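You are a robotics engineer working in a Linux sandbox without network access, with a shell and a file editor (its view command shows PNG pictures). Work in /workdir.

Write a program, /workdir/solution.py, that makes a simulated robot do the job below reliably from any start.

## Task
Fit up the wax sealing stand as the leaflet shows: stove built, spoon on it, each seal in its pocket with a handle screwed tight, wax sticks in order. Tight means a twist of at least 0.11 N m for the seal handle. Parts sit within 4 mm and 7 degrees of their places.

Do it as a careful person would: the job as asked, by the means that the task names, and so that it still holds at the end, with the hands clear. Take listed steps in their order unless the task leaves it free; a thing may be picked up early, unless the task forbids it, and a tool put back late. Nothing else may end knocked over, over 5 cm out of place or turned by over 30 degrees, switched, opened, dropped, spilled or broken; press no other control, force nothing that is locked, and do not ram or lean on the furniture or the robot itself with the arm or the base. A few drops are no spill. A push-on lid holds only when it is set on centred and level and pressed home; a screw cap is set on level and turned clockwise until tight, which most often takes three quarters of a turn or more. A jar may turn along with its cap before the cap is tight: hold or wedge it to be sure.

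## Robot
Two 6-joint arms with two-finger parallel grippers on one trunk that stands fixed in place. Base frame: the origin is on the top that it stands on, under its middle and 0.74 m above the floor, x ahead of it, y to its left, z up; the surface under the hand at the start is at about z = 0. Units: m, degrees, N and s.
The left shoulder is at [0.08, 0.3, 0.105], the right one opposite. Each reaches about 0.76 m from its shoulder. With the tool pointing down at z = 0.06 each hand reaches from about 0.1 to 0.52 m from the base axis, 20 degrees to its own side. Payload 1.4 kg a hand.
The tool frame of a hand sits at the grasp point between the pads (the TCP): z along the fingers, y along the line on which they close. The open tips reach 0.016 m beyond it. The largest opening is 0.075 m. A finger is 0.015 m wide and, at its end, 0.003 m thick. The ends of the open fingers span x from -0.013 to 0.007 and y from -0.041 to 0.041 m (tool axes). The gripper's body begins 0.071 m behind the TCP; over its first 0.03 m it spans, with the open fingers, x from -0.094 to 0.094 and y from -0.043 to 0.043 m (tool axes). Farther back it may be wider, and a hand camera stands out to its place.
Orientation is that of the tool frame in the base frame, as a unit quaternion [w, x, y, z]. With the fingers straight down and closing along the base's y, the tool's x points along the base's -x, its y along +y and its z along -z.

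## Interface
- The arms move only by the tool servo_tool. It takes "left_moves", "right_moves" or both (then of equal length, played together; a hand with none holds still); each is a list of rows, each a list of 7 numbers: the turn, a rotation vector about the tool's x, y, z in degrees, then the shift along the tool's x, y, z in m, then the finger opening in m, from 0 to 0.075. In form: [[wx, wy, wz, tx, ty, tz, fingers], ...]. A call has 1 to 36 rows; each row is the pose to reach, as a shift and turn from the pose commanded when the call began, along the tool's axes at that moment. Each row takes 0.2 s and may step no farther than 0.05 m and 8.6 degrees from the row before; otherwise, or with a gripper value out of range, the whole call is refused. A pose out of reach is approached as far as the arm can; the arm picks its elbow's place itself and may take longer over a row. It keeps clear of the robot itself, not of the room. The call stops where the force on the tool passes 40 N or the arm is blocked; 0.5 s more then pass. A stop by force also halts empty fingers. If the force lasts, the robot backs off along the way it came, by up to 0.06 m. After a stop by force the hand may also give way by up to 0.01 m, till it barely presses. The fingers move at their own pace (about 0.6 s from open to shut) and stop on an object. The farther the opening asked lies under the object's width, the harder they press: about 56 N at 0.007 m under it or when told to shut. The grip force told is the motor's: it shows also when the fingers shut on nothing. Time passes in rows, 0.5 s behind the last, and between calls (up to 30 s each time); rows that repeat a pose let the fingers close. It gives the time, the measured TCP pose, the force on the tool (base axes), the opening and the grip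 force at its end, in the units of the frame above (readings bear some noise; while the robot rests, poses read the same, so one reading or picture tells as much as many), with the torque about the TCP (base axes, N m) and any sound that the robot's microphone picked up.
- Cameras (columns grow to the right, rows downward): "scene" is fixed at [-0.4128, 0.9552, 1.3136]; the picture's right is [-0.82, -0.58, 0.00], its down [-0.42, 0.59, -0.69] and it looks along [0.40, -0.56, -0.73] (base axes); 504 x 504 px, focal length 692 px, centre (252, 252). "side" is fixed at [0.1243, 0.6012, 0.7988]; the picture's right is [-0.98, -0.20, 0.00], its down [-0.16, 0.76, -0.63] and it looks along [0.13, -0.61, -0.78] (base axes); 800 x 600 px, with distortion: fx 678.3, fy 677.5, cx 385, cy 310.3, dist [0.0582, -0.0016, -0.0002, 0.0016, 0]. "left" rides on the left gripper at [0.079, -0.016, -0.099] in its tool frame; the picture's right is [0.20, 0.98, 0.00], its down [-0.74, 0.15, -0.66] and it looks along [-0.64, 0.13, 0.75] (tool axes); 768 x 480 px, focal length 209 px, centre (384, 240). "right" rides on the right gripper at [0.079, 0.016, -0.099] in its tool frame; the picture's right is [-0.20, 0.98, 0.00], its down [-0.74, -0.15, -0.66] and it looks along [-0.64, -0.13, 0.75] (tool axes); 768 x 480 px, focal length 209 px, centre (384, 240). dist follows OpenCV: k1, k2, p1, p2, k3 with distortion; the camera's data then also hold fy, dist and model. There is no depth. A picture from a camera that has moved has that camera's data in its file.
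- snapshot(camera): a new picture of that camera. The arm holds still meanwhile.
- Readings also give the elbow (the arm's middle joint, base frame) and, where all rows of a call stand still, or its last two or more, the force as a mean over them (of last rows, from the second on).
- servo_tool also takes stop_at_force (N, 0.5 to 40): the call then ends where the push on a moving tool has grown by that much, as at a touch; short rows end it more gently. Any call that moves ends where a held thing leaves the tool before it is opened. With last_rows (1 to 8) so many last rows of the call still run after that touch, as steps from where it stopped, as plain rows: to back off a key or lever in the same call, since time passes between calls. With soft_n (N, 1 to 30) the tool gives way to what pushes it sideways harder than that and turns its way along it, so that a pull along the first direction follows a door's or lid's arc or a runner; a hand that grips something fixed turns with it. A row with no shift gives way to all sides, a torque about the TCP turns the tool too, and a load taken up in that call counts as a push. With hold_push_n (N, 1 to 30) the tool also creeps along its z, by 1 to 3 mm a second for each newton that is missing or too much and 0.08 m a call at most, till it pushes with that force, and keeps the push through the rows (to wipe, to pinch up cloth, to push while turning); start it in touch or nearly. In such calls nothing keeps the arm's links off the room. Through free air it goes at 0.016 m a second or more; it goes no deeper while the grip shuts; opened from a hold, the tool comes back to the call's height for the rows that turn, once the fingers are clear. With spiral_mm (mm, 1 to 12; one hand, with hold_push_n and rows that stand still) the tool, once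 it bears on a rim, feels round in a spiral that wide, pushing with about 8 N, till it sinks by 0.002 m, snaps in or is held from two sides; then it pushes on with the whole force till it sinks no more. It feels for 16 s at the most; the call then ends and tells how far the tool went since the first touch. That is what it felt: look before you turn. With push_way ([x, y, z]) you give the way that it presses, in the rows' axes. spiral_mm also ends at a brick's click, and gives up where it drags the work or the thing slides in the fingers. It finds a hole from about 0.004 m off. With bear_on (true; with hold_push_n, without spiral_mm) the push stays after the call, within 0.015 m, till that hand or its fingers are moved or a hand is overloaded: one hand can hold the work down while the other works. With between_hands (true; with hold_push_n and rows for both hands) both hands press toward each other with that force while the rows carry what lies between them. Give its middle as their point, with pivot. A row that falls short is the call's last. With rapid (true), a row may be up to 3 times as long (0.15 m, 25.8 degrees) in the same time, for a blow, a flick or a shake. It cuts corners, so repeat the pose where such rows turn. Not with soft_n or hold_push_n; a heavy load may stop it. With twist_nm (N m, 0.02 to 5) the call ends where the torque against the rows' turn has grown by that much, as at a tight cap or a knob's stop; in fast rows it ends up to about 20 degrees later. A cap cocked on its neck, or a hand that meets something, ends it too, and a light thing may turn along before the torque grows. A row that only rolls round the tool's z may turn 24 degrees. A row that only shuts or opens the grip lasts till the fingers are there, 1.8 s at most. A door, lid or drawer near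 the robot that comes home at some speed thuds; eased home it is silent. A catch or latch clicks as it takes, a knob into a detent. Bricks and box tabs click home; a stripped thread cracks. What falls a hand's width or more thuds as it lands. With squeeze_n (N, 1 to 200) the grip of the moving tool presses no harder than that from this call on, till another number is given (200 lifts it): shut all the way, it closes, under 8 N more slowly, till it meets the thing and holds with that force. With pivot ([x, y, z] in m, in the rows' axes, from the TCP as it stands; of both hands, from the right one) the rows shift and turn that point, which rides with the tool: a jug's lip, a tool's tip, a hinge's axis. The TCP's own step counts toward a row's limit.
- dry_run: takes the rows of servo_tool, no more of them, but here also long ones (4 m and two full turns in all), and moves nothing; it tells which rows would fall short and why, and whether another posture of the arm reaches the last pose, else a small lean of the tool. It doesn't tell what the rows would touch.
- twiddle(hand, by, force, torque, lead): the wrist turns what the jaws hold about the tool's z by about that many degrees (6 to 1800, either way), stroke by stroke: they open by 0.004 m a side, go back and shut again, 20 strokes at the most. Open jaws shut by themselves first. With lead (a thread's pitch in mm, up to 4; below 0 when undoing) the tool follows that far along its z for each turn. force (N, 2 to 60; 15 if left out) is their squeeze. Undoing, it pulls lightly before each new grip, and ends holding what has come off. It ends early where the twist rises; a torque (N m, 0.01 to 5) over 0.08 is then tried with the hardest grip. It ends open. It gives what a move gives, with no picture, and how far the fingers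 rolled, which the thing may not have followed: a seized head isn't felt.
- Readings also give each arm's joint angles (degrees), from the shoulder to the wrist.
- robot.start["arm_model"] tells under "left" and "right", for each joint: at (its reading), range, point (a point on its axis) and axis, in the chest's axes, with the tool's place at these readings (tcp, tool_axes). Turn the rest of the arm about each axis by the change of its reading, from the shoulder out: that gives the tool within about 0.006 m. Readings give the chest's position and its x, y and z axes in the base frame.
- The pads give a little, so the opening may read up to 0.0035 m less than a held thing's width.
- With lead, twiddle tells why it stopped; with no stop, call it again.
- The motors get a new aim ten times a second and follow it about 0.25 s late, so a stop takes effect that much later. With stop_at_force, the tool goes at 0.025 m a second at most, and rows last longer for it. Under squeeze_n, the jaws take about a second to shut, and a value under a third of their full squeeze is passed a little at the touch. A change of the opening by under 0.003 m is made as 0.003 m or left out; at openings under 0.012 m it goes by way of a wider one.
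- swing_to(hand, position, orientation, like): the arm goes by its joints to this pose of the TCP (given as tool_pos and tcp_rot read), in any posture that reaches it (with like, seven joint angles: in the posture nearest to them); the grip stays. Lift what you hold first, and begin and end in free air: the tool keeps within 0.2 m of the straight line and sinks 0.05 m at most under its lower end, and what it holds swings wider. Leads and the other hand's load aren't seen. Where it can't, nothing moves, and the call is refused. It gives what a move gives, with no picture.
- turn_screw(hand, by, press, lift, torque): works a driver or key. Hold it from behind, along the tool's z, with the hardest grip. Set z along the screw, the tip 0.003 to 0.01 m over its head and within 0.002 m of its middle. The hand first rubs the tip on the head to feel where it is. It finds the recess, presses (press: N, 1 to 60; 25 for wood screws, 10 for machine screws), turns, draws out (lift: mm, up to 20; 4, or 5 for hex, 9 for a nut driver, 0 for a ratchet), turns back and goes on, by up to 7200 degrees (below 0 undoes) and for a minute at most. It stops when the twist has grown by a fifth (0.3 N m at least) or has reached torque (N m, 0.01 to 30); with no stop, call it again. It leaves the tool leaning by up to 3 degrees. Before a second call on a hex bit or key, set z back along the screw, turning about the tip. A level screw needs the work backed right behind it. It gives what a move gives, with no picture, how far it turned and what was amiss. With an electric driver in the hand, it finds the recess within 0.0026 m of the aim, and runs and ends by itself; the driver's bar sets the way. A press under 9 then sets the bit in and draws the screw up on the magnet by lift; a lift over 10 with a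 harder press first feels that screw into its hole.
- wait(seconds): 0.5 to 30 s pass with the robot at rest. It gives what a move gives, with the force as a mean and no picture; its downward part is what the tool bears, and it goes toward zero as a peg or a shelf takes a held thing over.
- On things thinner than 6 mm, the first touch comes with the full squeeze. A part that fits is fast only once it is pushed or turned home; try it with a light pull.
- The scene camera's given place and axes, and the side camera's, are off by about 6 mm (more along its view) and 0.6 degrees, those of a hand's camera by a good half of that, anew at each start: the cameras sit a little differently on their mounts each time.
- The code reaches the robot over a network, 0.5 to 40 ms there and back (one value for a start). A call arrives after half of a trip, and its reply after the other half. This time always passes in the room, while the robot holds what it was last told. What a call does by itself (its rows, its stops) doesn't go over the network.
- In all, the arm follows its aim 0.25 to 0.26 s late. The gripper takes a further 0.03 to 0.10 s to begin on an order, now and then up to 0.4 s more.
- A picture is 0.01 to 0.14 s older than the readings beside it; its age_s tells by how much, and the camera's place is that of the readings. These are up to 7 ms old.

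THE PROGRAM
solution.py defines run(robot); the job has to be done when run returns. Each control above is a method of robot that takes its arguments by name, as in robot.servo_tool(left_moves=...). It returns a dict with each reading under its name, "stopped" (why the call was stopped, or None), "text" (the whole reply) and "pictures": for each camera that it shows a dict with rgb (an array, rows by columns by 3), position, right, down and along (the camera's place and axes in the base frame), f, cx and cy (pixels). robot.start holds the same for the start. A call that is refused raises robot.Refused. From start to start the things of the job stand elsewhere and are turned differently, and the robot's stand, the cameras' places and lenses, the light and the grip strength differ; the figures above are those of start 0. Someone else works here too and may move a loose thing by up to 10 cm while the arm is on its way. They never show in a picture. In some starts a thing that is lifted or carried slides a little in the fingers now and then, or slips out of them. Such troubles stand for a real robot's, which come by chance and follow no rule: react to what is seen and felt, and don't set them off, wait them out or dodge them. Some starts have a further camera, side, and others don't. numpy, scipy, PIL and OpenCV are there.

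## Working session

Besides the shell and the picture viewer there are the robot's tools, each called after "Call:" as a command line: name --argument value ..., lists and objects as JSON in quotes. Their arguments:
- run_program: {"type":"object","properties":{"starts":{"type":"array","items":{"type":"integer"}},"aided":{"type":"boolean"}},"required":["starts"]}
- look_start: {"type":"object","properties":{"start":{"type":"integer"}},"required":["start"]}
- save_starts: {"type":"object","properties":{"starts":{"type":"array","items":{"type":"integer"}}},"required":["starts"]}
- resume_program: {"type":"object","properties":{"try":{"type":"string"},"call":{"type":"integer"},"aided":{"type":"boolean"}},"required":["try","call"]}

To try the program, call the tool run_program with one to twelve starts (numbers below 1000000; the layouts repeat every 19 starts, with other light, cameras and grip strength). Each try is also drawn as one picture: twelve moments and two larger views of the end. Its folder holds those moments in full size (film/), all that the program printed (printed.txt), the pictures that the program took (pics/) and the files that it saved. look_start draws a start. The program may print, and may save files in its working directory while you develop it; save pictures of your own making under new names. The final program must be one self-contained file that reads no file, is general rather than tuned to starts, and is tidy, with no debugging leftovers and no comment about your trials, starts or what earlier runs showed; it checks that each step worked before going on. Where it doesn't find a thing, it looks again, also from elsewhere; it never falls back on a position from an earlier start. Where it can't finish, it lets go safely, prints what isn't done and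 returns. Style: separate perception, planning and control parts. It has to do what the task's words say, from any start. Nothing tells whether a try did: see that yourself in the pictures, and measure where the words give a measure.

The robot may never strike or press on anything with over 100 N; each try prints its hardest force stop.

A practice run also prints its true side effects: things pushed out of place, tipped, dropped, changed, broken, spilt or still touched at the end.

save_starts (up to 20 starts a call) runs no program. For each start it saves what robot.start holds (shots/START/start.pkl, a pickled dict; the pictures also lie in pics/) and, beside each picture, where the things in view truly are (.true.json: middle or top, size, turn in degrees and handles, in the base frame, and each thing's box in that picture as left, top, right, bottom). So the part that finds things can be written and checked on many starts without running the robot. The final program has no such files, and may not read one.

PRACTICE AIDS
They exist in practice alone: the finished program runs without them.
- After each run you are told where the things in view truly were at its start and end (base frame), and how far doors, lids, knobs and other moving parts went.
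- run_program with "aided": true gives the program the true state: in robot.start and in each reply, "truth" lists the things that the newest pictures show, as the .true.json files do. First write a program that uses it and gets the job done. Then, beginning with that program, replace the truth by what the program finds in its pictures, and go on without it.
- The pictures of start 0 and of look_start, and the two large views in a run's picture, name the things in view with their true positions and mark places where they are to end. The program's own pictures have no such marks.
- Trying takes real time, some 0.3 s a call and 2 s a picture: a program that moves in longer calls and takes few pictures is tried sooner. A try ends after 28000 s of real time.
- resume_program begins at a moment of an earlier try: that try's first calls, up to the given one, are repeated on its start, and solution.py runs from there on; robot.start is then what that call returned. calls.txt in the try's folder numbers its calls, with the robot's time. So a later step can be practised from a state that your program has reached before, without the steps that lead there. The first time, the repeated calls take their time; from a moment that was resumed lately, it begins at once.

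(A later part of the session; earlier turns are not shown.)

```bash
cd /workdir && cat src/37_find.py src/30_fit.py src/35_scene.py
```

```text
class Finder:
    """Finds parts in located pictures: their colours suggest poses, and their edges settle them."""

    # A point that is seen against a backdrop of some tint lies before it only above this height.
    TOPS = np.array([{'walnut': STAND_TOP, 'beech': RACK_TOP, 'hidden': np.inf}.get(name, -np.inf) for name in TINT])

    LIKENESS = np.array([[1 if a == b else 0.4 if {a, b} in AKIN else -0.3 for a in TINT] for b in TINT])

    def __init__(self, scene, pictures):
        self.scene, self.pictures, self.draws = scene, pictures, np.random.default_rng(len(pictures))
        self.grounds = [self.empty_ground(picture) for picture in pictures]
        self.claim(scene.loose())

    def empty_ground(self, picture):
        """The tint that each pixel would have with no parts about."""
        ground = np.full(picture.hand.shape, TINT['white'], np.uint8)
        ground[picture.patch(at_height(BOARD, BOARD_TOP))] = TINT['board']
        ground[picture.patch(at_height(BOARD_LABEL, BOARD_TOP))] = TINT['white']
        ground[picture.silhouette([(FITTINGS_SHAPE, np.eye(4))]) > 0] = TINT['beech']
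        ground[picture.silhouette([(STAND_SHAPE, self.scene.stand)]) > 0] = TINT['walnut']
        hidden = cv2.morphologyEx(ground, cv2.MORPH_GRADIENT, np.ones((3, 3))) | 1 - picture.free
        hidden |= picture.silhouette([(ROBOT_SHAPE, self.scene.robot), self.scene.leaflet])
        hidden[[0, -1]], hidden[:, [0, -1]] = 1, 1
        near = picture.patch(at_height(ring(0.3) + picture.pose[:2, 3], 0)) & picture.patch(at_height(TABLE, 0))
        ground[(hidden > 0) | ~near] = TINT['hidden']
        return ground

    def claim(self, bodies):
        for picture, ground in zip(self.pictures, self.grounds):
            ground[cv2.dilate(picture.silhouette(bodies), np.ones((3, 3))) > 0] = TINT['hidden']

    def votes(self, kind, poses):
        """For each pose and spot, the sum of the pictures' votes for it, and the number of pictures that see it."""
        points, tints = carry(poses, kind.spots[:, :3]), kind.spots[:, 3].astype(int)
        total, count = np.zeros((2, *points.shape[:2]))
        for picture, ground in zip(self.pictures, self.grounds):
            near = np.linalg.norm(poses[:, :2, 3] - picture.pose[:2, 3], axis=1) < 0.33
            pixels = np.clip(picture.project(points[near]).round(), 0, picture.size - 1).astype(int)
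            seen, rim, behind = (image[pixels[..., 1], pixels[..., 0]] for image in (*picture.tints, ground))
            shown = points[near, :, 2] > self.TOPS[behind]
            votes = np.where(seen == behind, -1.0 * (seen != tints), self.LIKENESS[seen, tints])
            total[near] += shown * np.where(tints == TINT['rim'], 2.0 * rim - 1, votes)
            count[near] += shown
        return total, count

    def colour(self, kind, poses):
        """How well the colours bear out poses, from -1 to 1."""
        total, count = self.votes(kind, poses)
        return (total / (count + 0.6)).sum(1) / np.maximum((count > 0).sum(1), 0.7 * len(kind.spots))

    def suggest(self, kind, rest):
        """Poses at rest that put one of the kind's spots on a pixel of its tint."""
        poses = [np.zeros((0, 4, 4))]
        for (picture, ground), tint in itertools.product(zip(self.pictures, self.grounds), np.unique(kind.spots[:, 3])):
            marked = (picture.tints[0] == tint) & (ground != tint) & (ground != TINT['hidden'])
            _, patches, sizes, _ = cv2.connectedComponentsWithStats(marked.astype(np.uint8))
            pixels = np.argwhere(patches)
            if len(pixels):
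                chances = 1 / (sizes[patches[patches > 0], cv2.CC_STAT_AREA] + 400)
                count = min(len(pixels), 8000 // len(self.pictures))
                pixels = self.draws.choice(pixels, count, p=chances / chances.sum())
                yaws, tilts = self.draws.uniform(0, 2 * np.pi, count), self.draws.normal(size=(count, 3)) ** 3
                drawn = frame(rotation=rot(tilts.clip(-4, 4) * rad([6, 6, 0])) @ spin(Z, yaws)) @ rest
                spot = carry(drawn, self.draws.choice(kind.spots[kind.spots[:, 3] == tint, None, :3], count))[:, 0]
                level = np.maximum(self.TOPS[ground[tuple(pixels.T)]], BOARD_TOP)
                place = picture.on_level(pixels[:, ::-1], (level + spot[:, 2])[:, None])
                poses.append(self.scene.dropped(kind, shifted(drawn, place - spot)))
        return np.concatenate(poses)

    def polish(self, kind, poses):
        """Shake poses, keeping for each what the colours like best."""
        for size in (1, 0.7, 0.35) if len(poses) else ():
            steps = size * self.draws.normal(size=(60, len(poses), 6)) * np.r_[0.004, 0.004, 0, rad([9, 9, 12])]
            steps[0], steps[:30, :, 3:5] = 0, 0
            middles = carry(poses, kind.middle)
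            tries = frame(middles + steps[..., :3], rot(steps[..., 3:])) @ frame(-middles) @ poses
            tries = self.scene.dropped(kind, tries.reshape(-1, 4, 4))
            scores = (self.colour(kind, tries) - 0.15 * kind.lean(tries)).reshape(steps.shape[:2])
            poses = tries.reshape(-1, len(poses), 4, 4)[scores.argmax(0), np.arange(len(poses))]
        return poses

    def best(self, kind, poses, count, least):
        """The poses that the colours like best, no two of them alike."""
        scores, chosen = self.colour(kind, poses), []
        middles = carry(poses, kind.middle)
        while len(chosen) < count and scores.max(initial=-1) > least:
            chosen.append(scores.argmax())
            scores[np.linalg.norm(middles - middles[chosen[-1]], axis=1) < 0.012] = -1
        return poses[chosen]

    def levelled(self, kind, pose):
        """The rest on level ground that is nearest to a pose."""
        up = pose[:3, :3] @ kind.nearest_up(pose)
        return self.scene.dropped(kind, turned(pose, turn_between(up, Z), carry(pose, kind.middle)))

    def shaken(self, kind, pose):
        turn = pose[:3, :3] @ (self.draws.normal(size=3) * np.minimum(0.006 / kind.reach, rad(20)))
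        return shifted(turned(pose, turn, carry(pose, kind.middle)), self.draws.normal(size=3) * [0.002, 0.002, 0.001])

    def fit_loose(self, kind, pose):
        """Settle a rough pose by the edges: at rest on level ground, unless it fits clearly better tilted or aloft."""
        def fit_resting(guess):
            guess = self.levelled(kind, guess)
            return self.scene.examine(kind, guess, kind.doubt(guess, [0.003, 0.003, 0.0004], [0.5, 0.5, 6]), pictures)

        def fit_free(guess):
            return self.scene.examine(kind, guess, kind.doubt(guess, [0.003, 0.003, 0.002], [8] * 3), pictures)

        pictures, support = sharpest(self.pictures, kind, pose), attrgetter('support')
        level = fit_resting(pose)
        if 0.2 < level.support < 0.6:  # a block looks much the same from each side
            bulk = carry(level.pose, kind.spots[:, :3].mean(0))
            guesses = [turned(level.pose, turn * Z, bulk) for turn in rad([90, 180, 270])]
            level = max(level, *map(fit_resting, guesses), key=support)
        for k in range(10):
            if 0.04 * (k - 2) < level.support < 0.72 - 0.015 * k:
                level = max(level, fit_resting(self.shaken(kind, (pose, level.pose)[k % 2])), key=support)
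        best = max(level, fit_free(pose), key=support)
        for k in range(36):
            if min(0.025 * (k - 4), 0.36) < best.support < 0.7 - 0.004 * k:
                start = (pose, best.pose, level.pose, best.pose)[k % 4]
                best = max(best, fit_free(self.shaken(kind, start)), key=support)
        if kind.rack and 0.3 < best.support < 0.75:  # only its ends tell how far along a rod lies, and which way round
            reverse = best.pose @ frame(2 * kind.middle, spin(X, np.pi))
            best = max(best, *map(fit_free, [*best.pose @ SLIDES, reverse, *reverse @ SLIDES]), key=support)
        level = max(level, fit_resting(best.pose), key=support)
        aloft = abs(self.scene.dropped(kind, best.pose)[2, 3] - best.pose[2, 3]) > 0.002
        return best if best.support > level.support + 0.06 + 0.06 * aloft else level

    def fit_seated(self, seat):
        """Fit a part in a seat, unless it fits clearly better stuck above it or askew."""
        kind, pose = seat.kind, self.scene.stand @ seat.pose
        pictures = sharpest(self.pictures, kind, pose)
        fits = [self.scene.examine(kind, shifted(pose, -drop * Z), seat.doubt, pictures) for drop in {0, seat.thread}]
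        fits = [(0, fit) for fit in fits if fit.support > seat.borne_out]
        for rise in np.arange(0.004, seat.depth + 0.003, 0.003):
            stuck = shifted(pose, rise * Z)
            fits.append((0.05, self.scene.examine(kind, stuck, seat.doubt, pictures)))
            fits += [(0.1, self.scene.examine(kind, guess, kind.doubt(guess, [0.002] * 3, [6] * 3), pictures))
                     for guess in (self.shaken(kind, stuck) for _ in range(4))]
        return max(fits, key=lambda option: option[1].support - option[0])[1]

    def fits(self, kind):
        """Fits of a kind of part: in a seat or the rack, where one was last seen, then at rest anywhere."""
        lasts = [part.last for part in self.scene.parts if part.kind is kind and part.last is not None]
        for seat in SEATS:
            apart = [np.linalg.norm((last - self.scene.stand @ seat.pose)[:2, 3]) for last in lasts]
            if seat.kind is kind and not self.scene.occupant(seat) and min(apart, default=1) < 0.04:
                yield self.fit_seated(seat)
        stored = self.best(kind, kind.stores, 3, 0)
        for pose in stored:
            covariance = doubt([0.0004] * 3, [2, 2, 2], lever=0.008 * Z)
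            yield self.scene.examine(kind, pose, covariance, sharpest(self.pictures, kind, pose))
        known = self.best(kind, np.reshape([*stored, *lasts], (-1, 4, 4)), 3, 0)
        yield from (self.fit_loose(kind, pose) for pose in [*known, *self.polish(kind, known)])
        for rest in kind.rests:
            poses = self.suggest(kind, rest)
            for count in (40, 10):
                poses = self.polish(kind, self.best(kind, poses, count, -0.3))
            yield from (self.fit_loose(kind, pose) for pose in self.best(kind, poses, 4, 0.15))

    def is_usual(self, kind, pose):
        """Whether a part sits in a seat, stands in its rack, or rests in its usual way."""
        homes = [self.scene.stand @ seat.pose for seat in SEATS if seat.kind is kind] + list(kind.stores)
        return (any(kind.near(pose, home, 0.005, 5) for home in homes)
                or not kind.rack and kind.lean(pose) < rad(3) and abs((pose - kind.rests[0])[2, 2]) < 0.3)

    def likeliest(self, kind):
        """How sure the surest sighting of a part of a kind is (0 if there is none), and its fit."""
        best = (0, None)
        for fit in self.fits(kind):
            colour, usual = self.colour(kind, fit.pose[None])[0], self.is_usual(kind, fit.pose)
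            seated = any(seat.snapped(inv(self.scene.stand) @ fit.pose) is not None
                         for seat in SEATS if seat.kind is kind)
            colour += 0.4 * (seated and fit.support > 0.55)  # little of it shows against the parts beneath
            log('     ', kind.name, (carry(fit.pose, kind.middle) * 1e3).round(), fit.pose[2, :3], fit.count, '%.2f %.2f' % (fit.support, colour), usual)
            if fit.support > BORNE_OUT + 0.02 and colour > 0.25:
                best = max(best, (fit.support * np.sqrt(colour) - 0.06 * (not usual), fit), key=itemgetter(0))
            if best[0] > (0.38 if kind.rack else 0.5):
                break
        return best

    def find(self, parts):
        """Give poses to those of some lost parts that the pictures show. Parts that look alike vie for a sighting."""
        for _, group in itertools.groupby(parts, lambda part: part.kind.name.split()[-1]):
            group, sightings = list(group), {}
            while group:
                sightings = {kind: sightings.get(kind) or self.likeliest(kind)
                             for kind in dict.fromkeys(part.kind for part in group)}
                kind, (sure, fit) = max(sightings.items(), key=lambda item: item[1][0])
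                if sure <= 0:
                    break
                part = next(part for part in group if part.kind is kind)
                lying = frame(rotation=spin(Z, heading(fit.pose[:3, 2]))) @ LYING
                part.pose, part.last = kind.aligned(fit.pose, lying), None
                part.doubt = fit.covariance + kind.doubt(fit.pose, [0.0004, 0.0004, 0.0002], [0.2, 0.2, 1])
                group.remove(part)
                self.claim([(kind.shape, fit.pose)])
                sightings = {kind: (sure, other) for kind, (sure, other) in sightings.items()
                             if sure <= 0 or np.linalg.norm((other.pose - fit.pose)[:3, 3]) > 0.03}


def match_edges(shape, pose, picture, camera, reach, screens):
    """A shape's edge points in view, the pixels where they are seen, their normals and their strengths."""
    points, directions = shape.outline(carry(inv(pose), camera[:3, 3]))
    outer = carry(pose, points)
    pixels, tangents, _ = picture.edge_frames(outer, directions @ pose[:3, :3].T, camera)
    shown = picture.within(picture.free, pixels) & ((outer - camera[:3, 3]) @ camera[:3, 2] > 0.02)
    for screen, place in screens:
        if shown.any():
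            shown[shown] = ~screen.crosses(carry(inv(place), outer[shown]), carry(inv(place), camera[:3, 3]))
    if not shown.any():
        return points[shown], pixels[shown], pixels[shown], np.zeros(0)
    seen, strengths = find_steps(picture.rgb, pixels[shown], tangents[shown], reach, grey=0.3)
    return points[shown], seen, normals_of(tangents[shown]), strengths


@dataclass
class Fit:
    pose: np.ndarray
    covariance: np.ndarray
    count: int      # edge points in view
    support: float  # the share of them that the pictures bear out


def fit_shape(shape, guess, covariance, views, screens=(), play=0.0005, reaches=(4, 3, 2, 1.5), start=None):
    """Fit a shape's edges to views, given as pictures with camera poses that may each be off by some play.
    Screens are shapes that may hide it."""
    stiffness = block_diag(np.linalg.inv(covariance), np.eye(3 * len(views)) / play ** 2)
    pose, offsets = guess if start is None else start, np.zeros((len(views), 3))
    for reach in reaches:
        matches = [match_edges(shape, pose, picture, shifted(camera, offset), reach, screens)
                   for (picture, camera), offset in zip(views, offsets)]
        levers, strengths = np.vstack([match[0] for match in matches]), np.concatenate([match[3] for match in matches])
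        for scale in (reach / 2, reach / 3, reach / 4):
            errors, slopes = zip(*[picture.misfit(shifted(camera, offset), carry(pose, points), seen, normals)
                                   for (picture, camera), offset, (points, seen, normals, _)
                                   in zip(views, offsets, matches)])
            by_views = block_diag(*[slope[:, :3] for slope in slopes])
            errors, slopes = np.concatenate(errors), -np.vstack(slopes)[:, :3]
            slopes = np.c_[slopes, np.cross(levers @ pose[:3, :3].T, slopes), by_views]
            weighted = slopes.T * (robust_weights(errors, scale) * np.clip(strengths / 0.15 - 0.3, 0, 1) / 6)
            left = np.linalg.inv(weighted @ slopes + stiffness)
            step = -left @ (weighted @ errors + stiffness @ np.r_[gap(pose, guess), offsets.ravel()])
            pose, offsets = nudged(pose, step[:6]), offsets + step[6:].reshape(-1, 3)
    borne_out = np.clip(strengths / 0.1 - 0.4, 0, 1) * np.exp(-(errors / 0.9) ** 2)
    return Fit(pose, left[:6, :6], len(errors), borne_out.sum() / (len(errors) + 3))


SLIDES = raised(np.outer([0.004, 0.008, 0.012, 0.016, 0.02], [1, -1]).ravel())


def fit_in_hand(kind, pose, views, screens, tries):
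    """Two fits of a held part, all in the tool's frame: where it was, and the best of some tries as if it had slid."""
    def play(slide, turn):
        covariance = doubt([slide, 0.0003, slide], [0.5, turn, 0.5], lever=-pose[:3, 3])
        if kind.roller is not None:
            covariance += doubt([0] * 3, [2 * turn, 0, 0], pose[:3, :3], pose[:3, :3] @ kind.roller)
        return covariance

    def better(fit, margin):
        return fit.support > best.support + margin and fit.count > 0.7 * kept.count

    kept = best = fit_shape(kind.shape, pose, play(0.0007, 1.5), views, screens, 0.0001)
    if kept.support > 0.75 or not tries:
        return kept, best
    loose, draws = play(0.004, 8), np.random.default_rng(0)
    for _ in range(tries):
        step = draws.multivariate_normal(np.zeros(6), loose / 2) * draws.choice([0.4, 1])
        reaches = (8, 5, 3, 2, 1.5)[draws.integers(3):]
        fit = fit_shape(kind.shape, pose, loose, views, screens, 0.0001, reaches, nudged(best.pose, step))
        best = fit if better(fit, 0) else best
    if kind.rack:  # only its ends tell whether a rod has slid along itself
        fits = [fit_shape(kind.shape, slid, play(0.001, 3), views, screens, 0.0001) for slid in best.pose @ SLIDES]
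        best = max((fit for fit in fits if better(fit, 0.035)), key=attrgetter('support'), default=best)
    return kept, best


class Scene:
    """Where everything is believed to be."""

    def __init__(self):
        self.landmarks = Landmarks()
        self.leaflet = leaflet_shape(LEAFLET_WIDTH + 2 * LEAFLET_PLAY), np.eye(4)
        self.robot = frame(np.r_[-STAND_AHEAD, 0])
        self.unseen = [(UNSEEN_SHAPE, np.eye(4))]
        # Parts that are sought together are found in this order, the plainest first.
        kinds = *STICKS.values(), *[LEG] * 3, *[HANDLE] * 3, SPOON, PLATE, *SEALS.values(), TEA_LIGHT
        self.parts = [Part(kind) for kind in kinds]

    @property
    def stand(self):
        return level_frame(*self.landmarks.stand)

    def pose(self, part):
        return self.stand @ part.pose if part.seat else part.pose

    def lose(self, part, last):
        part.pose, part.seat, part.last, part.tight = None, None, last, False

    def occupant(self, seat):
        return next((part for part in self.parts if part.seat is seat), None)

    def covered(self, part):
        return any(other.seat and part.seat in other.seat.covers for other in self.parts)

    def accept(self, part, seat):
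        """Count a loose part as seated if it is where a seat would have it."""
        exact = None if part.pose is None else seat.snapped(inv(self.stand) @ part.pose)
        if exact is not None:
            part.pose, part.doubt, part.seat = exact, seat.doubt, seat
        return exact is not None

    def loose(self, without=()):
        """The shapes and poses of the parts that lie or sit somewhere."""
        return [(part.kind.shape, self.pose(part)) for part in self.parts
                if part.pose is not None and part not in without]

    def bodies(self, without=()):
        """Everything to keep clear of, with the lost parts where they were last."""
        lost = [(part.kind.shape, part.last) for part in self.parts if part.last is not None]
        return [(BOARD_SHAPE, np.eye(4)), (STAND_SHAPE, self.stand), (ROBOT_SHAPE, self.robot),
                (SURROUNDS_SHAPE, np.eye(4)), self.leaflet] + self.unseen + lost + self.loose(without)

    def ground(self, margin):
        """Points just over the open ground, up to a margin around the board."""
        xs, ys = (np.arange(low - margin, high + margin + 1e-3, 0.04) for low, high in zip(BOARD[2], BOARD[0]))
        points = at_height(np.array(list(itertools.product(xs, ys))), 0)
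        points[:, 2] = np.maximum(self.floor(points), BOARD_TOP) + 0.005
        covered = (points[:, 0] > LEAFLET_FOOT[0] - 0.02) & (np.abs(points[:, 1]) < LEAFLET_WIDTH / 2)
        return points[~covered & (ROBOT_SHAPE.distance(carry(inv(self.robot), points)) > 0.01)]

    def floor(self, points):
        """The height of the table, the board, a rack or the stand under points."""
        beside_holes = np.abs(points[..., :1] - RACK_XS).min(-1) > 0.009
        on_racks = (over(RACKS[0], points) | over(RACKS[1], points)) & beside_holes
        on_stand = over(STAND, carry(inv(self.stand), points))
        return np.select([on_stand, on_racks, over(BOARD, points)], [STAND_TOP, RACK_TOP, BOARD_TOP])

    def dropped(self, kind, poses):
        """Poses raised or lowered till the part touches the floor."""
        corners = carry(poses, kind.shape.corners[::1 + len(kind.shape.corners) // 60])
        return shifted(poses, (self.floor(corners) - corners[..., 2]).max(-1)[..., None] * Z)

    def screens(self, pose, without=()):
        """What may hide something at a pose from the camera."""
        near = [body for body in self.loose(without) if np.linalg.norm(body[1][:3, 3] - pose[:3, 3]) < 0.13]
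        return [(FITTINGS_SHAPE, np.eye(4)), (STAND_SHAPE, self.stand)] + near

    def examine(self, kind, pose, covariance, pictures, without=()):
        """Fit a part that is supposed to be at a pose."""
        views = [(picture, picture.pose) for picture in pictures]
        return fit_shape(kind.shape, pose, covariance, views, self.screens(pose, without))

    def track(self, part, pictures):
        """Refine a part's pose by pictures; it is lost if they belie it, or if it has left its seat."""
        kind, pose, seat = part.kind, self.pose(part), part.seat
        fit = self.examine(kind, pose, part.doubt, sharpest(pictures, kind, pose), [part])
        log('    track', kind.name, fmt(gap(kind.aligned(fit.pose, pose), pose)), fit.count, '%.2f' % fit.support)
        if fit.count >= 20:
            part.pose, part.seat = kind.aligned(fit.pose, pose), None
            if fit.support < (seat or kind).borne_out or seat and not self.accept(part, seat):
                self.lose(part, pose)

    def place_leaflet(self, pictures):
        """Find how far the leaflet stands to the side, by the dark drawing near its foot."""
        shifts = np.arange(-LEAFLET_PLAY, LEAFLET_PLAY, 0.002)
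        ys = shifts[:, None, None] + LEAFLET_DRAWING[:, None] + np.outer([1, -1], [-0.006, 0.006])
        rows = LEAFLET_FOOT + np.outer(np.linspace(0.12, 0.24, 6), LEAFLET_TOP - LEAFLET_FOOT)
        points = (rows + np.multiply.outer(ys, Y)[..., None, :]).reshape(-1, 3)
        total, count = np.zeros((2, len(shifts), 2))
        for picture in pictures:
            pixels = picture.project(points)
            shown = picture.within(picture.free, pixels) & ~STAND_SHAPE.crosses(points, picture.pose[:3, 3])
            column, row = np.clip(pixels.round(), 0, picture.size - 1).astype(int).T
            values = np.where(shown, picture.brightness[row, column], np.nan).reshape(*ys.shape, -1)
            steps = values[:, :, 0] - values[:, :, 1]
            total, count = total + np.nansum(steps, -1), count + np.isfinite(steps).sum(-1)
        contrast = (total / (count + 3)).min(1)
        log('leaflet', shifts[contrast.argmax()], contrast.max(), np.median(contrast))
        if contrast.max() > 0.4:
            self.leaflet = leaflet_shape(LEAFLET_WIDTH + 0.015), frame(shifts[contrast.argmax()] * Y)
```

```bash
cd /workdir && cat src/70_skills.py src/80_job.py
```

```text
def ramp(*stages):
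    """A stroke through stages, each a tool pose, a force, and the number of rows that lead to it."""
    stroke = [stages[0][:2]]
    for (start, before, _), (end, after, rows) in zip(stages, stages[1:]):
        stroke += [(nudged(start, gap(end, start) * share), before + (after - before) * share)
                   for share in np.arange(1, rows + 1) / rows]
    return stroke


class Worker:
    """The two arms, the first at work and the second parked, and what they can do with a part."""

    PUSH = 2.0  # N: enough to feel a part into its seat, too little to shove the stand
    EMPTY = 0.003  # the opening under which the fingers hold nothing
    TWIST = 0.17  # N m over the free twist: a handle is tight, with a margin for the reading
    SCREW_SQUEEZE = 25  # N: the pads slip before a thread is overloaded
    MOST_PICTURES = 32  # in one survey
    FINDING_VIEWS = (-0.06, 0.13, 0.17, 10, 10), (-0.09, 0.05, 0.18, 20, 15), (-0.08, 0.2, 0.18, -20, 15)
    CALIBRATING_VIEWS = (-0.05, 0.05, 0.15, 40, 25), (-0.11, 0.08, 0.15, -20, 10), (-0.04, 0.11, 0.15, 10, 25)
    # How far from its last place a part is sought, how far beyond the board, and from what distance.
    SEARCHES = (0.13, 0.05, 0.28), (0.24, 0.09, 0.24), (np.inf, 0.05, 0.31), (np.inf, 0.13, 0.23)

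    def __init__(self, robot, scene):
        self.scene = scene
        self.arms = [Arm(robot, side, scene) for side in ('right', 'left')]
        self.expect_parked()

    # ---- getting about

    def expect_parked(self):
        for arm, other in self.arms, self.arms[::-1]:
            arm.kinematics.other = other.kinematics.capsules(other.kinematics.parked)

    def park(self, arm):
        if np.abs(arm.kinematics.parked - arm.joints).max() > rad(5):
            arm.follow(plan_route(arm, arm.kinematics.parked, arm.fingers, Relief(self.scene.bodies())))

    def use(self, arm):
        if arm is not self.arms[0]:
            self.park(self.arms[0])
            self.arms.reverse()

    def withdraw(self):
        self.park(self.arms[0])

    @staticmethod
    def swing(arm, x, y, z, roll, pitch):
        """Move high over the table to a view that is given for the left arm; returns whether the arm gets there."""
        side = np.sign(arm.kinematics.base[1])
        yaw = heading(np.array([x, side * y]) - arm.calibration.state[:2]) + side * rad(roll)
        try:
            arm.follow(joint_steps(arm.joints, arm.path_of(tool_pose((x, side * y, z), yaw, rad(pitch)))))
        except Refusal:
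            return False
        return True

    def get_bearings(self):
        """Have each arm find the stand and calibrate itself on it; returns the pictures taken."""
        pictures = []
        for arm in self.arms:
            arm.follow(joint_steps(arm.joints, arm.kinematics.rest - rad([0, 16, -6, 0, 0, 0])))
        for arm in self.arms[::-1]:
            if not any(self.swing(arm, *view) and arm.find_stand() for view in self.FINDING_VIEWS):
                raise Trouble('the stand is not in sight')
            pictures += [arm.look() for view in self.CALIBRATING_VIEWS if self.swing(arm, *view)]
            self.scene.robot = frame(np.r_[arm.calibration.state[:2] - arm.kinematics.base, 0])
            if arm is not self.arms[0]:
                self.park(arm)
        return pictures

    # ---- looking around

    def survey(self, points, distance, times, pictures=(), least=1):
        """Add to pictures till each point is seen so many times, from different sides and within a distance."""
        lookouts = Lookouts(self.arms, points, distance, Relief(self.scene.bodies()))
        pictures = [picture for picture in pictures if picture.located]
        for picture in pictures:
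            lookouts.note(picture)
        for _ in range(self.MOST_PICTURES - len(pictures)):
            arm, tool = lookouts.next(self.arms[0], times, least)
            if arm is None:
                break
            try:
                self.use(arm)
                arm.fingers = FULL_OPENING
                arm.travel(tool)
            except Refusal:
                continue
            if arm.look().located:
                pictures.append(arm.picture)
                lookouts.note(arm.picture)
        log(' survey', len(points), distance, len(pictures), (lookouts.counts < times).sum())
        return pictures

    def review(self, parts):
        """Look afresh at some parts, and at where the lost ones were; returns the pictures."""
        known = [part for part in parts if part.pose is not None and not self.scene.covered(part)]
        points = [carry(self.scene.pose(part), part.kind.middle) for part in known]
        points += [carry(part.last, part.kind.middle) for part in self.scene.parts if part.last is not None]
        pictures = self.survey(np.array(points), 0.24, 2) if points else []
        for part in known if pictures else ():
            self.scene.track(part, pictures)
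        return pictures

    def seek(self, parts, pictures=()):
        """Look for those of some parts that are lost: near where they were, then everywhere."""
        for radius, margin, distance in self.SEARCHES:
            lost, points = [part for part in parts if part.pose is None], self.scene.ground(margin)
            lasts = np.reshape([part.last[:2, 3] for part in lost if part.last is not None], (-1, 1, 2))
            apart = np.linalg.norm(points[:, :2] - lasts, axis=2).min(0, initial=np.inf)
            if lost and (apart <= radius).any():
                pictures = self.survey(points[apart <= radius], distance, 1, pictures, 2)
                if pictures:
                    Finder(self.scene, pictures).find(lost)
                log(' seek', radius, [(p.kind.name, p.pose is not None and (carry(p.pose, p.kind.middle) * 1e3).round(), p.pose is not None and true_at(p, self.scene)) for p in lost])
                pictures = ()
        for part in parts:
            part.last = None

    # ---- taking, holding and letting go

    def pick(self, part, plan):
        arm, pictures, planned = plan.arm, [], part.pose
        self.use(arm)
        arm.fingers = min(plan.width + 2 * plan.room, FULL_OPENING)
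        arm.travel(backed(part.pose @ plan.grasp, HOVER))
        for height in (HOVER, 0.012, 0, 0, 0):
            if pictures:
                arm.line(backed(part.pose @ plan.grasp, height))
            pictures.append(arm.look())
            part.pose = planned
            self.scene.track(part, pictures)
            if part.pose is None:
                raise Trouble(f'the {part.kind.name} is not where it was')
            miss = gap(arm.tool, backed(part.pose @ plan.grasp, height))
            log('  pick', height, fmt(miss), pictures[-1].counts)
            if height == 0 and np.linalg.norm(miss[:3]) < 0.0016:
                break
        if np.linalg.norm(miss[:3]) > 0.006:
            raise Trouble(f'the hand does not get to the {part.kind.name}')
        arm.grip(0, part.kind.squeeze)
        # The pads centre the part between them and square it up.
        pose = inv(arm.tool) @ part.pose
        gripped = pose @ plan.grasp
        pose = shifted(turned(pose, turn_between(gripped[:3, 1], Y), gripped[:3, 3]), -gripped[1, 3] * Y)
        arm.load, part.pose = Load(part, pose, pose, arm.opening), None
        log('  gripped', arm.opening, plan.width)
        if not -0.0045 < arm.opening - plan.width < 0.002:
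            self.let_go(arm)
            raise Trouble(f'the {part.kind.name} is not gripped as planned')
        arm.line(backed(arm.tool, 0.008), backed(arm.tool, HOVER), step=0.008)
        self.regard(arm, arm.look())

    def fit_load(self, arm, views, tries):
        """Fit the held part to pictures, given with their cameras' poses in the tool."""
        screens = [(shape, inv(arm.tool) @ pose) for shape, pose in self.scene.screens(arm.held)]
        return fit_in_hand(arm.load.part.kind, arm.load.known, views, screens, tries)

    def regard(self, arm, picture, tries=20):
        """See by the hand's own camera whether the held part has slid."""
        load = arm.load
        if arm.opening < self.EMPTY:
            raise Trouble(f'the {load.part.kind.name} has slipped out')
        kept, best = self.fit_load(arm, [(picture, picture.mount)], tries)
        fit = best if best.support > kept.support + 0.06 else kept
        slide = np.linalg.norm(carry(fit.pose - load.known, load.part.kind.shape.corners), axis=1).max()
        load.doubtful |= slide > 0.002 or (tries > 0 and fit.support < 0.3) or abs(arm.opening - load.opening) > 0.0015
        log('   in hand', fmt(gap(fit.pose, load.known)), fit.count, '%.2f %.2f' % (kept.support, best.support), '%.1f' % (slide * 1e3), arm.opening, 'DOUBT' * int(load.doubtful), true_held(arm, kept.pose))
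        load.pose, load.opening = kept.pose, arm.opening

    def witness(self, arm):
        """Have the other arm look at the held part from the side: the hand's own camera cannot tell how far it slid."""
        other, load, views = self.arms[1], arm.load, [(arm.picture, arm.picture.mount)]
        other.kinematics.other, other.fingers = arm.kinematics.capsules(arm.joints), FULL_OPENING
        load.part.pose = arm.held
        for tool in plan_side_views(other, arm, Relief(self.scene.bodies()))[:20:4]:
            try:
                other.travel(tool)
            except Refusal:
                continue
            picture = other.look()
            camera = inv(arm.tool) @ picture.pose
            hulls = [on_finger(hull, np.sign(camera[1, 3]), arm.opening) for hull in FINGER_HULLS] + [BODY_HULL]
            picture.leave_out(carry(arm.tool, hull) for hull in hulls)
            if picture.located:
                views.append((picture, camera))
                break
        self.park(other)
        self.expect_parked()
        load.part.pose = None
        kept, best = self.fit_load(arm, views, 60)
        fit = best if best.support > kept.support + 0.1 / len(views) ** 2 else kept
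        log('   WITNESS', len(views), (views[-1][1][:3, 3] * 1e3).round(), fmt(gap(fit.pose, load.known)), fit.count, '%.2f %.2f' % (kept.support, best.support), true_held(arm, fit.pose))
        load.pose, load.known, load.doubtful = fit.pose, fit.pose, False
        if fit.support < 0.25:
            raise Trouble(f'it is not clear how the {load.part.kind.name} sits in the hand')

    def let_go(self, arm):
        """Open the fingers and back off; the part counts as lost. Returns pictures of where it was let go."""
        self.scene.lose(arm.load.part, arm.held)
        arm.load = None
        arm.grip(max(arm.opening, 0.008) + 0.002 + 2 * FINGER_ROOM)
        beside = arm.look()
        self.back_off(arm)
        return [beside, arm.look()]

    @staticmethod
    def back_off(arm):
        for height in (HOVER, 0.02, 0.01):
            try:
                return arm.line(backed(arm.tool, height), step=0.008)
            except Refusal:
                continue

    def set_down(self, arm, target):
        """Put the held part on the board at a pose."""
        arm.travel(backed(target @ inv(arm.load.pose), 0.015))
        self.regard(arm, arm.look())
        tool = target @ inv(arm.load.pose)
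        stroke = ramp((arm.tool, 0 * Z, 0), (shifted(tool, 0.003 * Z), 0 * Z, 3), (tool, -Z, 3), (tool, 0 * Z, 1))
        arm.press(stroke, 0 * Z)
        part = arm.load.part
        self.let_go(arm)
        self.seek([part], self.review([]))

    def shove(self, part, arm, stroke):
        """Push a part along with the shut fingers, as far as it goes easily; it then counts as lost."""
        self.use(arm)
        arm.grip(0, 15)
        arm.travel(backed(stroke[0], HOVER))
        arm.look()
        if arm.settle(lambda: stroke[0], 0.0016) > 0.004:
            raise Trouble(f'the hand does not get behind the {part.kind.name}')
        self.scene.lose(part, shifted(part.pose, (stroke[-1] - stroke[1])[:3, 3]))
        for tool in stroke[1:]:
            arm.line(tool, step=0.008)
            log('  shove', fmt(gap(arm.tool, tool)), arm.force)
            if np.linalg.norm(gap(arm.tool, tool)[:3]) > 0.005:
                break
        self.back_off(arm)

    def free_hands(self):
        """Get the working hand clear and empty, and the other arm parked."""
        arm = self.arms[0]
        self.park(self.arms[1])
        self.expect_parked()
        if arm.load:
            arm.load.part.pose = None
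            arm.grip(0, arm.load.part.kind.squeeze)
            if arm.opening < self.EMPTY:
                self.scene.lose(arm.load.part, self.scene.dropped(arm.load.part.kind, arm.held))
                arm.load = None
        if not arm.load and arm.fingers == 0:
            arm.grip(arm.opening + 2 * FINGER_ROOM)
        if arm.tool[2, 3] < 0.14:
            self.back_off(arm)
        if arm.load:
            self.set_down(arm, plan_aside(arm, Relief(self.scene.bodies())))

    def recover(self, place):
        """After trouble at a place: free the hands, see what has become of the parts around, and seek the lost ones."""
        self.scene.landmarks.doubt_stand(0.002)
        for arm in self.arms:
            arm.calibration.doubt_base(0.001)
        self.free_hands()
        pictures = self.review([part for part in self.scene.parts if part.pose is not None
                                and np.linalg.norm(self.scene.pose(part)[:2, 3] - place[:2]) < 0.12])
        self.seek([part for part in self.scene.parts if part.last is not None], pictures)

    # ---- fitting

    def insert(self, arm, seat, turn):
        """Feel the held part into its seat: leaning, so that its low edge dips in, sliding it home, then upright.
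        Returns whether it went all the way down."""
        def tool(ahead, height, lean):
            return feeling_pose(self.scene.stand @ seat.pose @ turn, seat, lead, ahead, height, lean) @ inv(load.pose)

        def depth():
            return gap(tool(0, 0, 0), arm.tool)[2]

        load, back, push = arm.load, -0.002 * bool(seat.tilt), -self.PUSH * Z
        clear = 0.003 + np.abs(np.sin(seat.tilt)) * np.abs(load.part.kind.shape.solids[0].rings[0]).max()
        for attempt in range(5):
            leads = plan_lead(arm, seat, self.scene.stand @ seat.pose @ turn, Relief(self.scene.bodies()))
            lead = leads[attempt % len(leads)]
            (arm.line if attempt else arm.travel)(tool(back, clear + 0.008 + 0.006 * load.doubtful, 1))
            self.regard(arm, arm.look())
            if load.doubtful or FORCE_WITNESS:
                self.witness(arm)
            miss = arm.settle(lambda: tool(back, clear, 1), 0.0016 if seat.tilt else 0.001)
            self.regard(arm, arm.picture, 0)
            log('  hover', deg(heading(lead)).round(), fmt(gap(arm.tool, tool(back, clear, 1))), arm.picture.counts, self.scene.landmarks.stand * 1e3)
            load.doubtful |= miss > 0.004
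            if load.doubtful:
                continue
            slide, foot = self.PUSH * lead * bool(seat.tilt), load.pose[:3, 3]
            stages = [(arm.tool, 0 * Z, 0), (tool(back, 0, 1), 0 * Z, 2), (tool(back, 0, 1), push, 2)]
            if seat.tilt:
                stages += [(tool(0.0005, -0.001, 1), push + slide, 6), (tool(0.0005, -0.003, 0), push + slide / 3, 6)]
            arm.press(ramp(*stages, (tool(0, -min(seat.depth, 0.006), 0), push, 3)), foot)
            self.scene.landmarks.doubt_stand(0.001)
            self.regard(arm, arm.look(), 0)
            log('  felt', fmt(gap(arm.tool, tool(0, 0, 0))), arm.force, self.scene.landmarks.stand * 1e3)
            if depth() > 0.0025:
                for harder in (1, 2.5):
                    rows = 2 + int((seat.depth - depth()) / 0.004)
                    arm.press(ramp((arm.tool, push, 0), (tool(0, -seat.depth, 0), harder * push, max(rows, 2))), foot)
                    self.regard(arm, arm.look(), 0)
                    log('  down', fmt(gap(arm.tool, tool(0, 0, 0))), arm.force, self.scene.landmarks.stand * 1e3)
                    if depth() > seat.depth - 0.0025:
                        break
                arm.press(ramp((arm.tool, push, 0), (arm.tool, 0 * Z, 2)), foot)
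                return depth() > seat.depth - 0.0035 and not load.doubtful
            arm.press(ramp((arm.tool, push, 0), (arm.tool, 0 * Z, 1), (shifted(arm.tool, 0.008 * Z), 0 * Z, 3)), foot)
            load.doubtful = True
        raise Trouble(f'the {load.part.kind.name} does not go in')

    def place(self, arm, seat, turn):
        """Leave the held part in a seat, and see that it sits there."""
        part = arm.load.part
        home, pictures = self.insert(arm, seat, turn), self.let_go(arm)
        if home:
            part.pose, part.last = self.scene.stand @ seat.pose @ turn, None
            self.scene.accept(part, seat)
            self.scene.track(part, pictures)
        if not part.seat:
            self.seek([part], self.review([]))
            if not self.scene.accept(part, seat):
                raise Trouble(f'the {part.kind.name} does not sit in its place')
        log('  seated', home, true_at(part, self.scene))

    def tighten(self, handle):
        """Screw a handle down stroke by stroke till one meets the twist; squeeze harder if the pads slip early."""
        arm, arc = plan_strokes(self.arms, self.scene.pose(handle), Relief(self.scene.bodies([handle])))
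        if arm is None:
            raise Impasse('no arm can turn the handle')
        self.use(arm)
        opening = arm.fingers = 0.026 + 2 * STROKE_ROOM
        arm.travel(backed(self.scene.pose(handle) @ arc[0], 0.02))
        arm.look()
        log('  strokes', arm.side, len(arc), deg(arm.path_of(self.scene.pose(handle) @ arc[[0, -1]])).round().tolist())
        arm.settle(lambda: self.scene.pose(handle) @ arc[0], 0.0025)
        bulb, bottom = carry(inv(arc[0]), 0.055 * Z), handle.seat.pose[2, 3] - handle.seat.thread
        share, turned_by, twist, firm, free = (len(arc) - 1) / STROKE_STEPS, 0, 0, 0, []
        while turned_by < 6 and firm < 6 and twist < self.TWIST:
            if turned_by:
                arm.follow(arm.path_of(self.scene.pose(handle) @ arc[-2::-1]))
                arm.look()
            miss = gap(arm.tool, self.scene.pose(handle) @ arc[0])  # DEV
            arm.grip(0, self.SCREW_SQUEEZE * 1.2 ** max(firm - 1, 0))
            if not 0.021 < arm.opening < 0.028:
                raise Trouble('the handle is not gripped as planned')
            arm.press([(tool, -self.PUSH * Z) for tool in self.scene.pose(handle) @ arc], bulb)
            twist = arm.moment[2] - np.median(free or 0)
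            firm = firm + 1 if twist > self.TWIST / 2 else 0
            free += [arm.moment[2]] * (not firm)
            log('   stroke', '%.2f' % turned_by, fmt(miss), arm.opening, '%.2f' % twist, self.scene.landmarks.stand * 1e3, true_at(handle, self.scene))
            arm.grip(opening)
            self.scene.landmarks.doubt_stand(0.0003)
            turned_by, handle.pose[2, 3] = turned_by + share, max(bottom, handle.pose[2, 3] - share * THREAD_PITCH)
        beside = arm.look()
        self.back_off(arm)
        self.scene.track(handle, [beside, arm.look()])
        handle.tight = twist >= self.TWIST and handle.seat is not None and handle.pose[2, 3] < bottom + 0.0025
        if not handle.tight:
            raise Trouble('the handle does not screw down tight')


# ================================================================================================= the job's steps

class Job:
    MOST_FAILURES, MOST_TROUBLES = 8, 30  # at one seat in a round, and in all

    def __init__(self, robot):
        self.scene = Scene()
        self.worker = Worker(robot, self.scene)
        self.upset = None  # where trouble came up that is not yet cleared
        self.failures, self.troubles = Counter(), 0

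    def is_done(self, seat):
        part = self.scene.occupant(seat)
        return part is not None and (part.tight or not seat.thread)

    def next_seat(self):
        return next((seat for seat in SEATS if not self.is_done(seat) and self.failures[seat] < self.MOST_FAILURES
                     and all(map(self.scene.occupant, seat.covers))), None)

    def take_stock(self):
        pictures = self.worker.survey(self.scene.ground(0.05), 0.31, 1, self.worker.get_bearings(), 3)
        self.scene.place_leaflet(pictures)
        Finder(self.scene, pictures).find(self.scene.parts)
        log('stock', [(p.kind.name, p.pose is not None and (carry(p.pose, p.kind.middle) * 1e3).round(), p.pose is not None and true_at(p, self.scene)) for p in self.scene.parts])

    def at_hand(self, kind):
        """The loose parts of a kind; they are sought if none is known."""
        parts = [part for part in self.scene.parts if part.kind is kind and not part.seat]
        if all(part.pose is None for part in parts):
            self.worker.seek(parts)
        if all(part.pose is None for part in parts):
            raise Impasse(f'no {kind.name} is to be found')
        return [part for part in parts if part.pose is not None]

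    def plan(self, seat):
        """The part that goes to a seat most easily, and the plan for it. One is staged first if that is far easier."""
        def cheapest(planner):
            plans = {part: planner(self.worker.arms, kind, part.pose, targets, reliefs[part]) for part in reliefs}
            options = [(plan.cost, part, plan) for part, plan in plans.items() if plan]
            return min(options, key=itemgetter(0), default=(np.inf, None, None))

        kind = seat.kind
        for stagings in range(3):
            targets = self.scene.stand @ seat.pose @ kind.symmetry
            reliefs = {part: Relief(self.scene.bodies([part])) for part in self.at_hand(kind)}
            direct = cheapest(plan_move)
            cost, part, plan = cheapest(plan_staging) if direct[0] > 6 and stagings < 2 else direct
            if cost + 2 >= direct[0]:
                break
            log(' staging', part.kind.name, plan.arm.side, plan.target[:3, 3] * 1e3, cost, direct[0])
            self.worker.pick(part, plan)
            self.worker.set_down(plan.arm, plan.target)
        if direct[2] is None:
            self.dislodge(list(reliefs))
            raise Impasse(f'there is no way to take the {kind.name} to its place')
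        return direct[1:]

    def dislodge(self, parts):
        """Look again at some parts that cannot be taken, and push one that is hemmed in out into the open."""
        self.worker.review(parts)
        for part in parts:
            relief = Relief(self.scene.bodies([part]))
            if part.pose is not None and (plan := plan_shove(self.worker.arms, part.kind, part.pose, relief)):
                log(' shoving', part.kind.name, plan[0].side, plan[1][[0, -1], :3, 3] * 1e3)
                return self.worker.shove(part, *plan)

    def fill(self, seat):
        """Bring a loose part to a seat, and screw it down if the seat has a thread."""
        if not self.scene.occupant(seat) and not any(self.scene.accept(part, seat) for part in self.at_hand(seat.kind)):
            part, plan = self.plan(seat)
            log(part.kind.name, plan.arm.side, '%.2f' % plan.cost, deg(plan.arm.path_of(np.array([part.pose, plan.target]) @ plan.grasp)).round().tolist(), 't', now(self))
            turn = inv(self.scene.stand @ seat.pose) @ plan.target
            self.worker.pick(part, plan)
            self.worker.place(plan.arm, seat, turn)
        if not self.is_done(seat):
            self.worker.tighten(self.scene.occupant(seat))

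    def attempt(self, action, *arguments):
        """Try an action, after clearing up any earlier trouble; returns the trouble that it ran into, if any."""
        try:
            if self.upset is not None:
                self.worker.recover(self.upset)
                self.upset = None
            action(*arguments)
        except Trouble as trouble:
            print(f'Trouble: {trouble}.')
            log('TROUBLE', trouble, 't', now(self), where())
            dev_cap(self)
            self.troubles += 1
            arm = self.worker.arms[0]
            arm.kinematics.shun(arm.joints, 0.6)
            self.upset = arm.tool[:3, 3] if self.upset is None else self.upset
            return trouble

    def build(self):
        """Fill the seats; then inspect the stand, and do again what is amiss."""
        for _ in range(3):
            while self.troubles < self.MOST_TROUBLES and (seat := self.next_seat()):
                if trouble := self.attempt(self.fill, seat):
                    self.failures[seat] += 3 if isinstance(trouble, Impasse) else 1
            log('inspect', now(self))
            self.failures.clear()
            if not self.attempt(self.worker.review, self.scene.parts) and not self.next_seat():
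                break

    def persist(self, action, *arguments):
        """Try an action till it goes through, three times at most; returns whether it did."""
        return any(not self.attempt(action, *arguments) for _ in range(3))

    def do(self):
        if self.persist(self.take_stock):
            self.persist(self.worker.seek, self.scene.parts)
            self.scene.unseen = []
            self.build()
        self.persist(self.worker.withdraw)
        undone = [seat.kind.name for seat in SEATS if not self.is_done(seat)]
        print(f'Not done: {", ".join(undone)}.' if undone else 'The stand is fitted up.')
        log('END', undone, now(self))


def run(robot):
    Job(robot).do()
```

```bash
cd /workdir && ls -d runs/027* 2>/dev/null || ls -d */027* ; cat tmp/stress2.py; cat tmp/legdir.py; cat tmp/legdir2.py
```

```text
runs/027_start3012
runs/027_start3013
runs/027_start3014
runs/027_start3015
runs/027_start3016
runs/027_start3017
runs/027_start3018
runs/027_start3020
import sys,os,re; sys.path.insert(0,'/workdir')
from xp import *
m=re.search(r'start(\d+)',os.getcwd());N=int(m[1]) if m else 0
rng=np.random.default_rng(N)
RODS=N%2==0
main.SEATS[:]=[s for s in SEATS if (s.kind.rack if RODS else 'seal' in s.kind.name)]
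DONE=set()
class Opener:
    def __init__(s,robot,w): s.r=robot;s.w=w;s.Refused=robot.Refused
    def __getattr__(s,n): return getattr(s.r,n)
    def servo_tool(s,**k):
        for key in k:
            if key.endswith('_moves'):
                for row in k[key][-6:]: row[6]=s.w
        return s.r.servo_tool(**k)
_ins=main.Worker.insert
def insert(s,arm,seat,turn):
    part=arm.load.part;n=seat.kind.name
    if part not in DONE and (RODS or seat.kind is HANDLE):
        DONE.add(part)
        T=shifted(s.scene.stand@seat.pose@turn,(seat.depth+.012)*Z)@inv(arm.load.pose)
        if RODS:
            path=plan_route(arm,arm.path_of(T),arm.fingers,Relief(s.scene.bodies()))
            k=int(rng.integers(3,6));r=arm.robot;arm.robot=Opener(r,min(.075,arm.opening+.014))
            try: arm.follow(path[:k])
            finally: arm.robot=r
        else:
            rl=Relief(s.scene.bodies());best=[]
            for _ in range(300):
                side=rng.integers(2);g=.031
                xy,a,way=[([-.068-g,rng.uniform(-.12,.1)],np.pi/2,X),([rng.uniform(-.05,.05),-.14-g],0,Y)][side]
                P=shifted(level_frame(*xy,a+np.pi*rng.integers(2))@HANDLE.rests[0],BOARD_TOP*Z)@HANDLE.symmetry
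                if rl.clearance(carry(P[0],HANDLE.shape.points))<.002: continue
                c=rate_grasps(arm,P@inv(arm.load.pose),arm.opening,rl,.003)
                if np.isfinite(c).any(): best.append((c.min()+rng.uniform(0,1),P[c.argmin()],way))
            if not best: say('no jam place');return _ins(s,arm,seat,turn)
            _,P,way=min(best,key=lambda b:b[0]);s.set_down(arm,P)
            if part.pose is not None:
                c=carry(part.pose,.04*Z);rl=Relief(s.scene.bodies([part]));wall=-.068 if way[0] else -.14
                d=wall-.0245-(c@way-.025)
                places=frame(np.r_[c[:2],BOARD_TOP]-.025*way,spin(Z,heading(way)))@turns(2,rad(90))
                st=shifted(pinches(places,0,-.006,.004,ANY_PITCH).tools[:,None],np.outer(np.linspace(0,max(d+.008,.004),3),way))
                cs=np.array([rate_grasps(a,st,0,rl,0).max(1) for a in s.arms])
                if np.isfinite(cs).any():
                    i,k=np.unravel_index(cs.argmin(),cs.shape);s.shove(part,s.arms[i],st[k])
            say('INJECT jam');raise Trouble('injected jam')
        say('INJECT drop',n,arm.held[:3,3]*1e3)
        arm.grip(0,seat.kind.squeeze)
        raise Trouble('injected drop')
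    return _ins(s,arm,seat,turn)
main.Worker.insert=insert
def tighten(s,handle): handle.tight=True
main.Worker.tighten=tighten
def cap(job):
    TROUBLES.append(1)
    if float(main.now(job).split('/')[0])>1900: raise RuntimeError('dev cap')
main.dev_cap=cap
main.print=lambda *a,**k: None if not k and 'Trouble' in str(a[0]) else print(*a,**k)
@wrapped
def run(robot):
    Job(robot).do()
import sys,os; sys.path.insert(0,'/workdir')
from ds3 import *
import main
main.log=lambda *a:0
OUT=[]
for run in sorted(glob.glob('/workdir/runs/02[67]_*')):
    R=Run(run.split('/')[-1]);groups={}
    for m in R.M:
        if m['load'] or not m['located'] or m['opening']<.07: continue
        for t in R.L[m['call']][2].get('truth',[]):
            c=np.array(t['centre'])-R.S
            if t['name']=='stove leg' and not (t['tilt']<10 and (abs(c[1]-.2)<.004 and c[2]<.046 or abs(c[2]-.054)<.002)) and np.linalg.norm(c-m['pose'][:3,3])<.26:
                groups.setdefault(tuple((c/.004).round()),[t,c,[]])[2].append(m)
    for t,c,M in groups.values():
        if len(M)<3: continue
        P=[R.pic(m) for m in M[:7]];sc=R.scene(P[0]);best=None;tl=rad(t['tilt'])
        for a in rad(np.arange(0,180 if abs(t['tilt']-90)<2 else 360,10)) if 5<t['tilt']<175 else [0]:
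            d=spin(Z,a)@np.array([np.sin(tl),0,np.cos(tl)]);T=frame(c-d*.0345,spin(Z,a)@spin(Y,tl))
            S=sharpest(P,LEG,T);f=sc.examine(LEG,T,LEG.doubt(T,[.0015]*3,[4]*3),S)
            if best is None or f.support>best.support: best=f
        if best.support<.35: continue
        if abs(t['tilt']-90)<2:
            opts=[best.pose@frame(.069*Z,spin(X,np.pi)),best.pose]
            fs=[sc.examine(LEG,T,LEG.doubt(T,[.003]*3,[4]*3),sharpest(P,LEG,best.pose)) for T in opts+[o@frame(.061*Z,spin(X,np.pi)) for o in opts]]
            best=min([f for f in fs if f.support>max(g.support for g in fs)-.15],key=lambda f:np.linalg.norm(carry(f.pose,LEG.middle)-c))
        S=sharpest(P,LEG,best.pose);T=best.pose@frame(.061*Z,spin(X,np.pi));r=sc.examine(LEG,T,LEG.doubt(T,[.002]*3,[4]*3),S)
        print(run[-4:],M[0]['call'],(c*1e3).round(),t['tilt'],'err %.1f'%(1e3*np.linalg.norm(carry(best.pose,LEG.middle)-c)),'true %d %.2f rev %d %.2f  ev %.0f'%(best.count,best.support,r.count,r.support,best.count*(best.support-.3)-r.count*(r.support-.3)),flush=True)
        for p in S: p.truth=p.meta=None
        OUT.append((run[-4:],best.pose,r.pose,[(p.file,p.pose,p.mount,p.opening,p.focal,p.centre) for p in S],sc.landmarks.stand))
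pickle.dump(OUT,open('/workdir/tmp/legdir.pkl','wb'))
import sys,os; sys.path.insert(0,'/workdir')
from ds3 import *
O=pickle.load(open('/workdir/tmp/legdir.pkl','rb'))
def pic(f,pose,mount,op,fo,ce):
    p=Picture(dict(rgb=cv2.imread(f)[...,::-1],f=fo,cx=ce[0]+.5,cy=ce[1]+.5),mount,op);p.pose=pose;return p
if __name__=='__main__':
  ims=[]
  for run,T,Rv,S,st in O[::2][:18]:
    p=min((pic(*s) for s in S),key=lambda p:-p.sharpness(carry(T,np.array([[0,0,.065]]))));c=carry(T,.063*Z);z=np.linalg.norm(c-p.pose[:3,3])
    size=209*.024/z
    a=crop(p,c,size,210/size,[(LEG.shape,T,(0,0,255))]);ims.append(label(cv2.resize(a,(210,210)),'%s %.0f'%(run,z*1e3)))
  grid(ims,6,'/workdir/tmp/v.png')
  R=Run('027_start3016');P=[p for p in R.pics(178,190) if p.located];print([p.call for p in P]);sc=R.scene(P[0]);F=Finder(sc,P)
  run,T,Rv,S,st=next(o for o in O if o[0]=='3016' and o[1][2,3]<.015 and o[1][0,3]<-.1)
  for G in (T,Rv):
    f=F.fit_loose(LEG,G);print(carry(G,LEG.middle)*1e3,carry(f.pose,LEG.middle)*1e3,f.count,f.support)
```

```bash
cd /workdir && grep -n "stove leg" runs/027_start3016/printed.txt | cut -c1-200 | head -90
```

```text
(no output)
```

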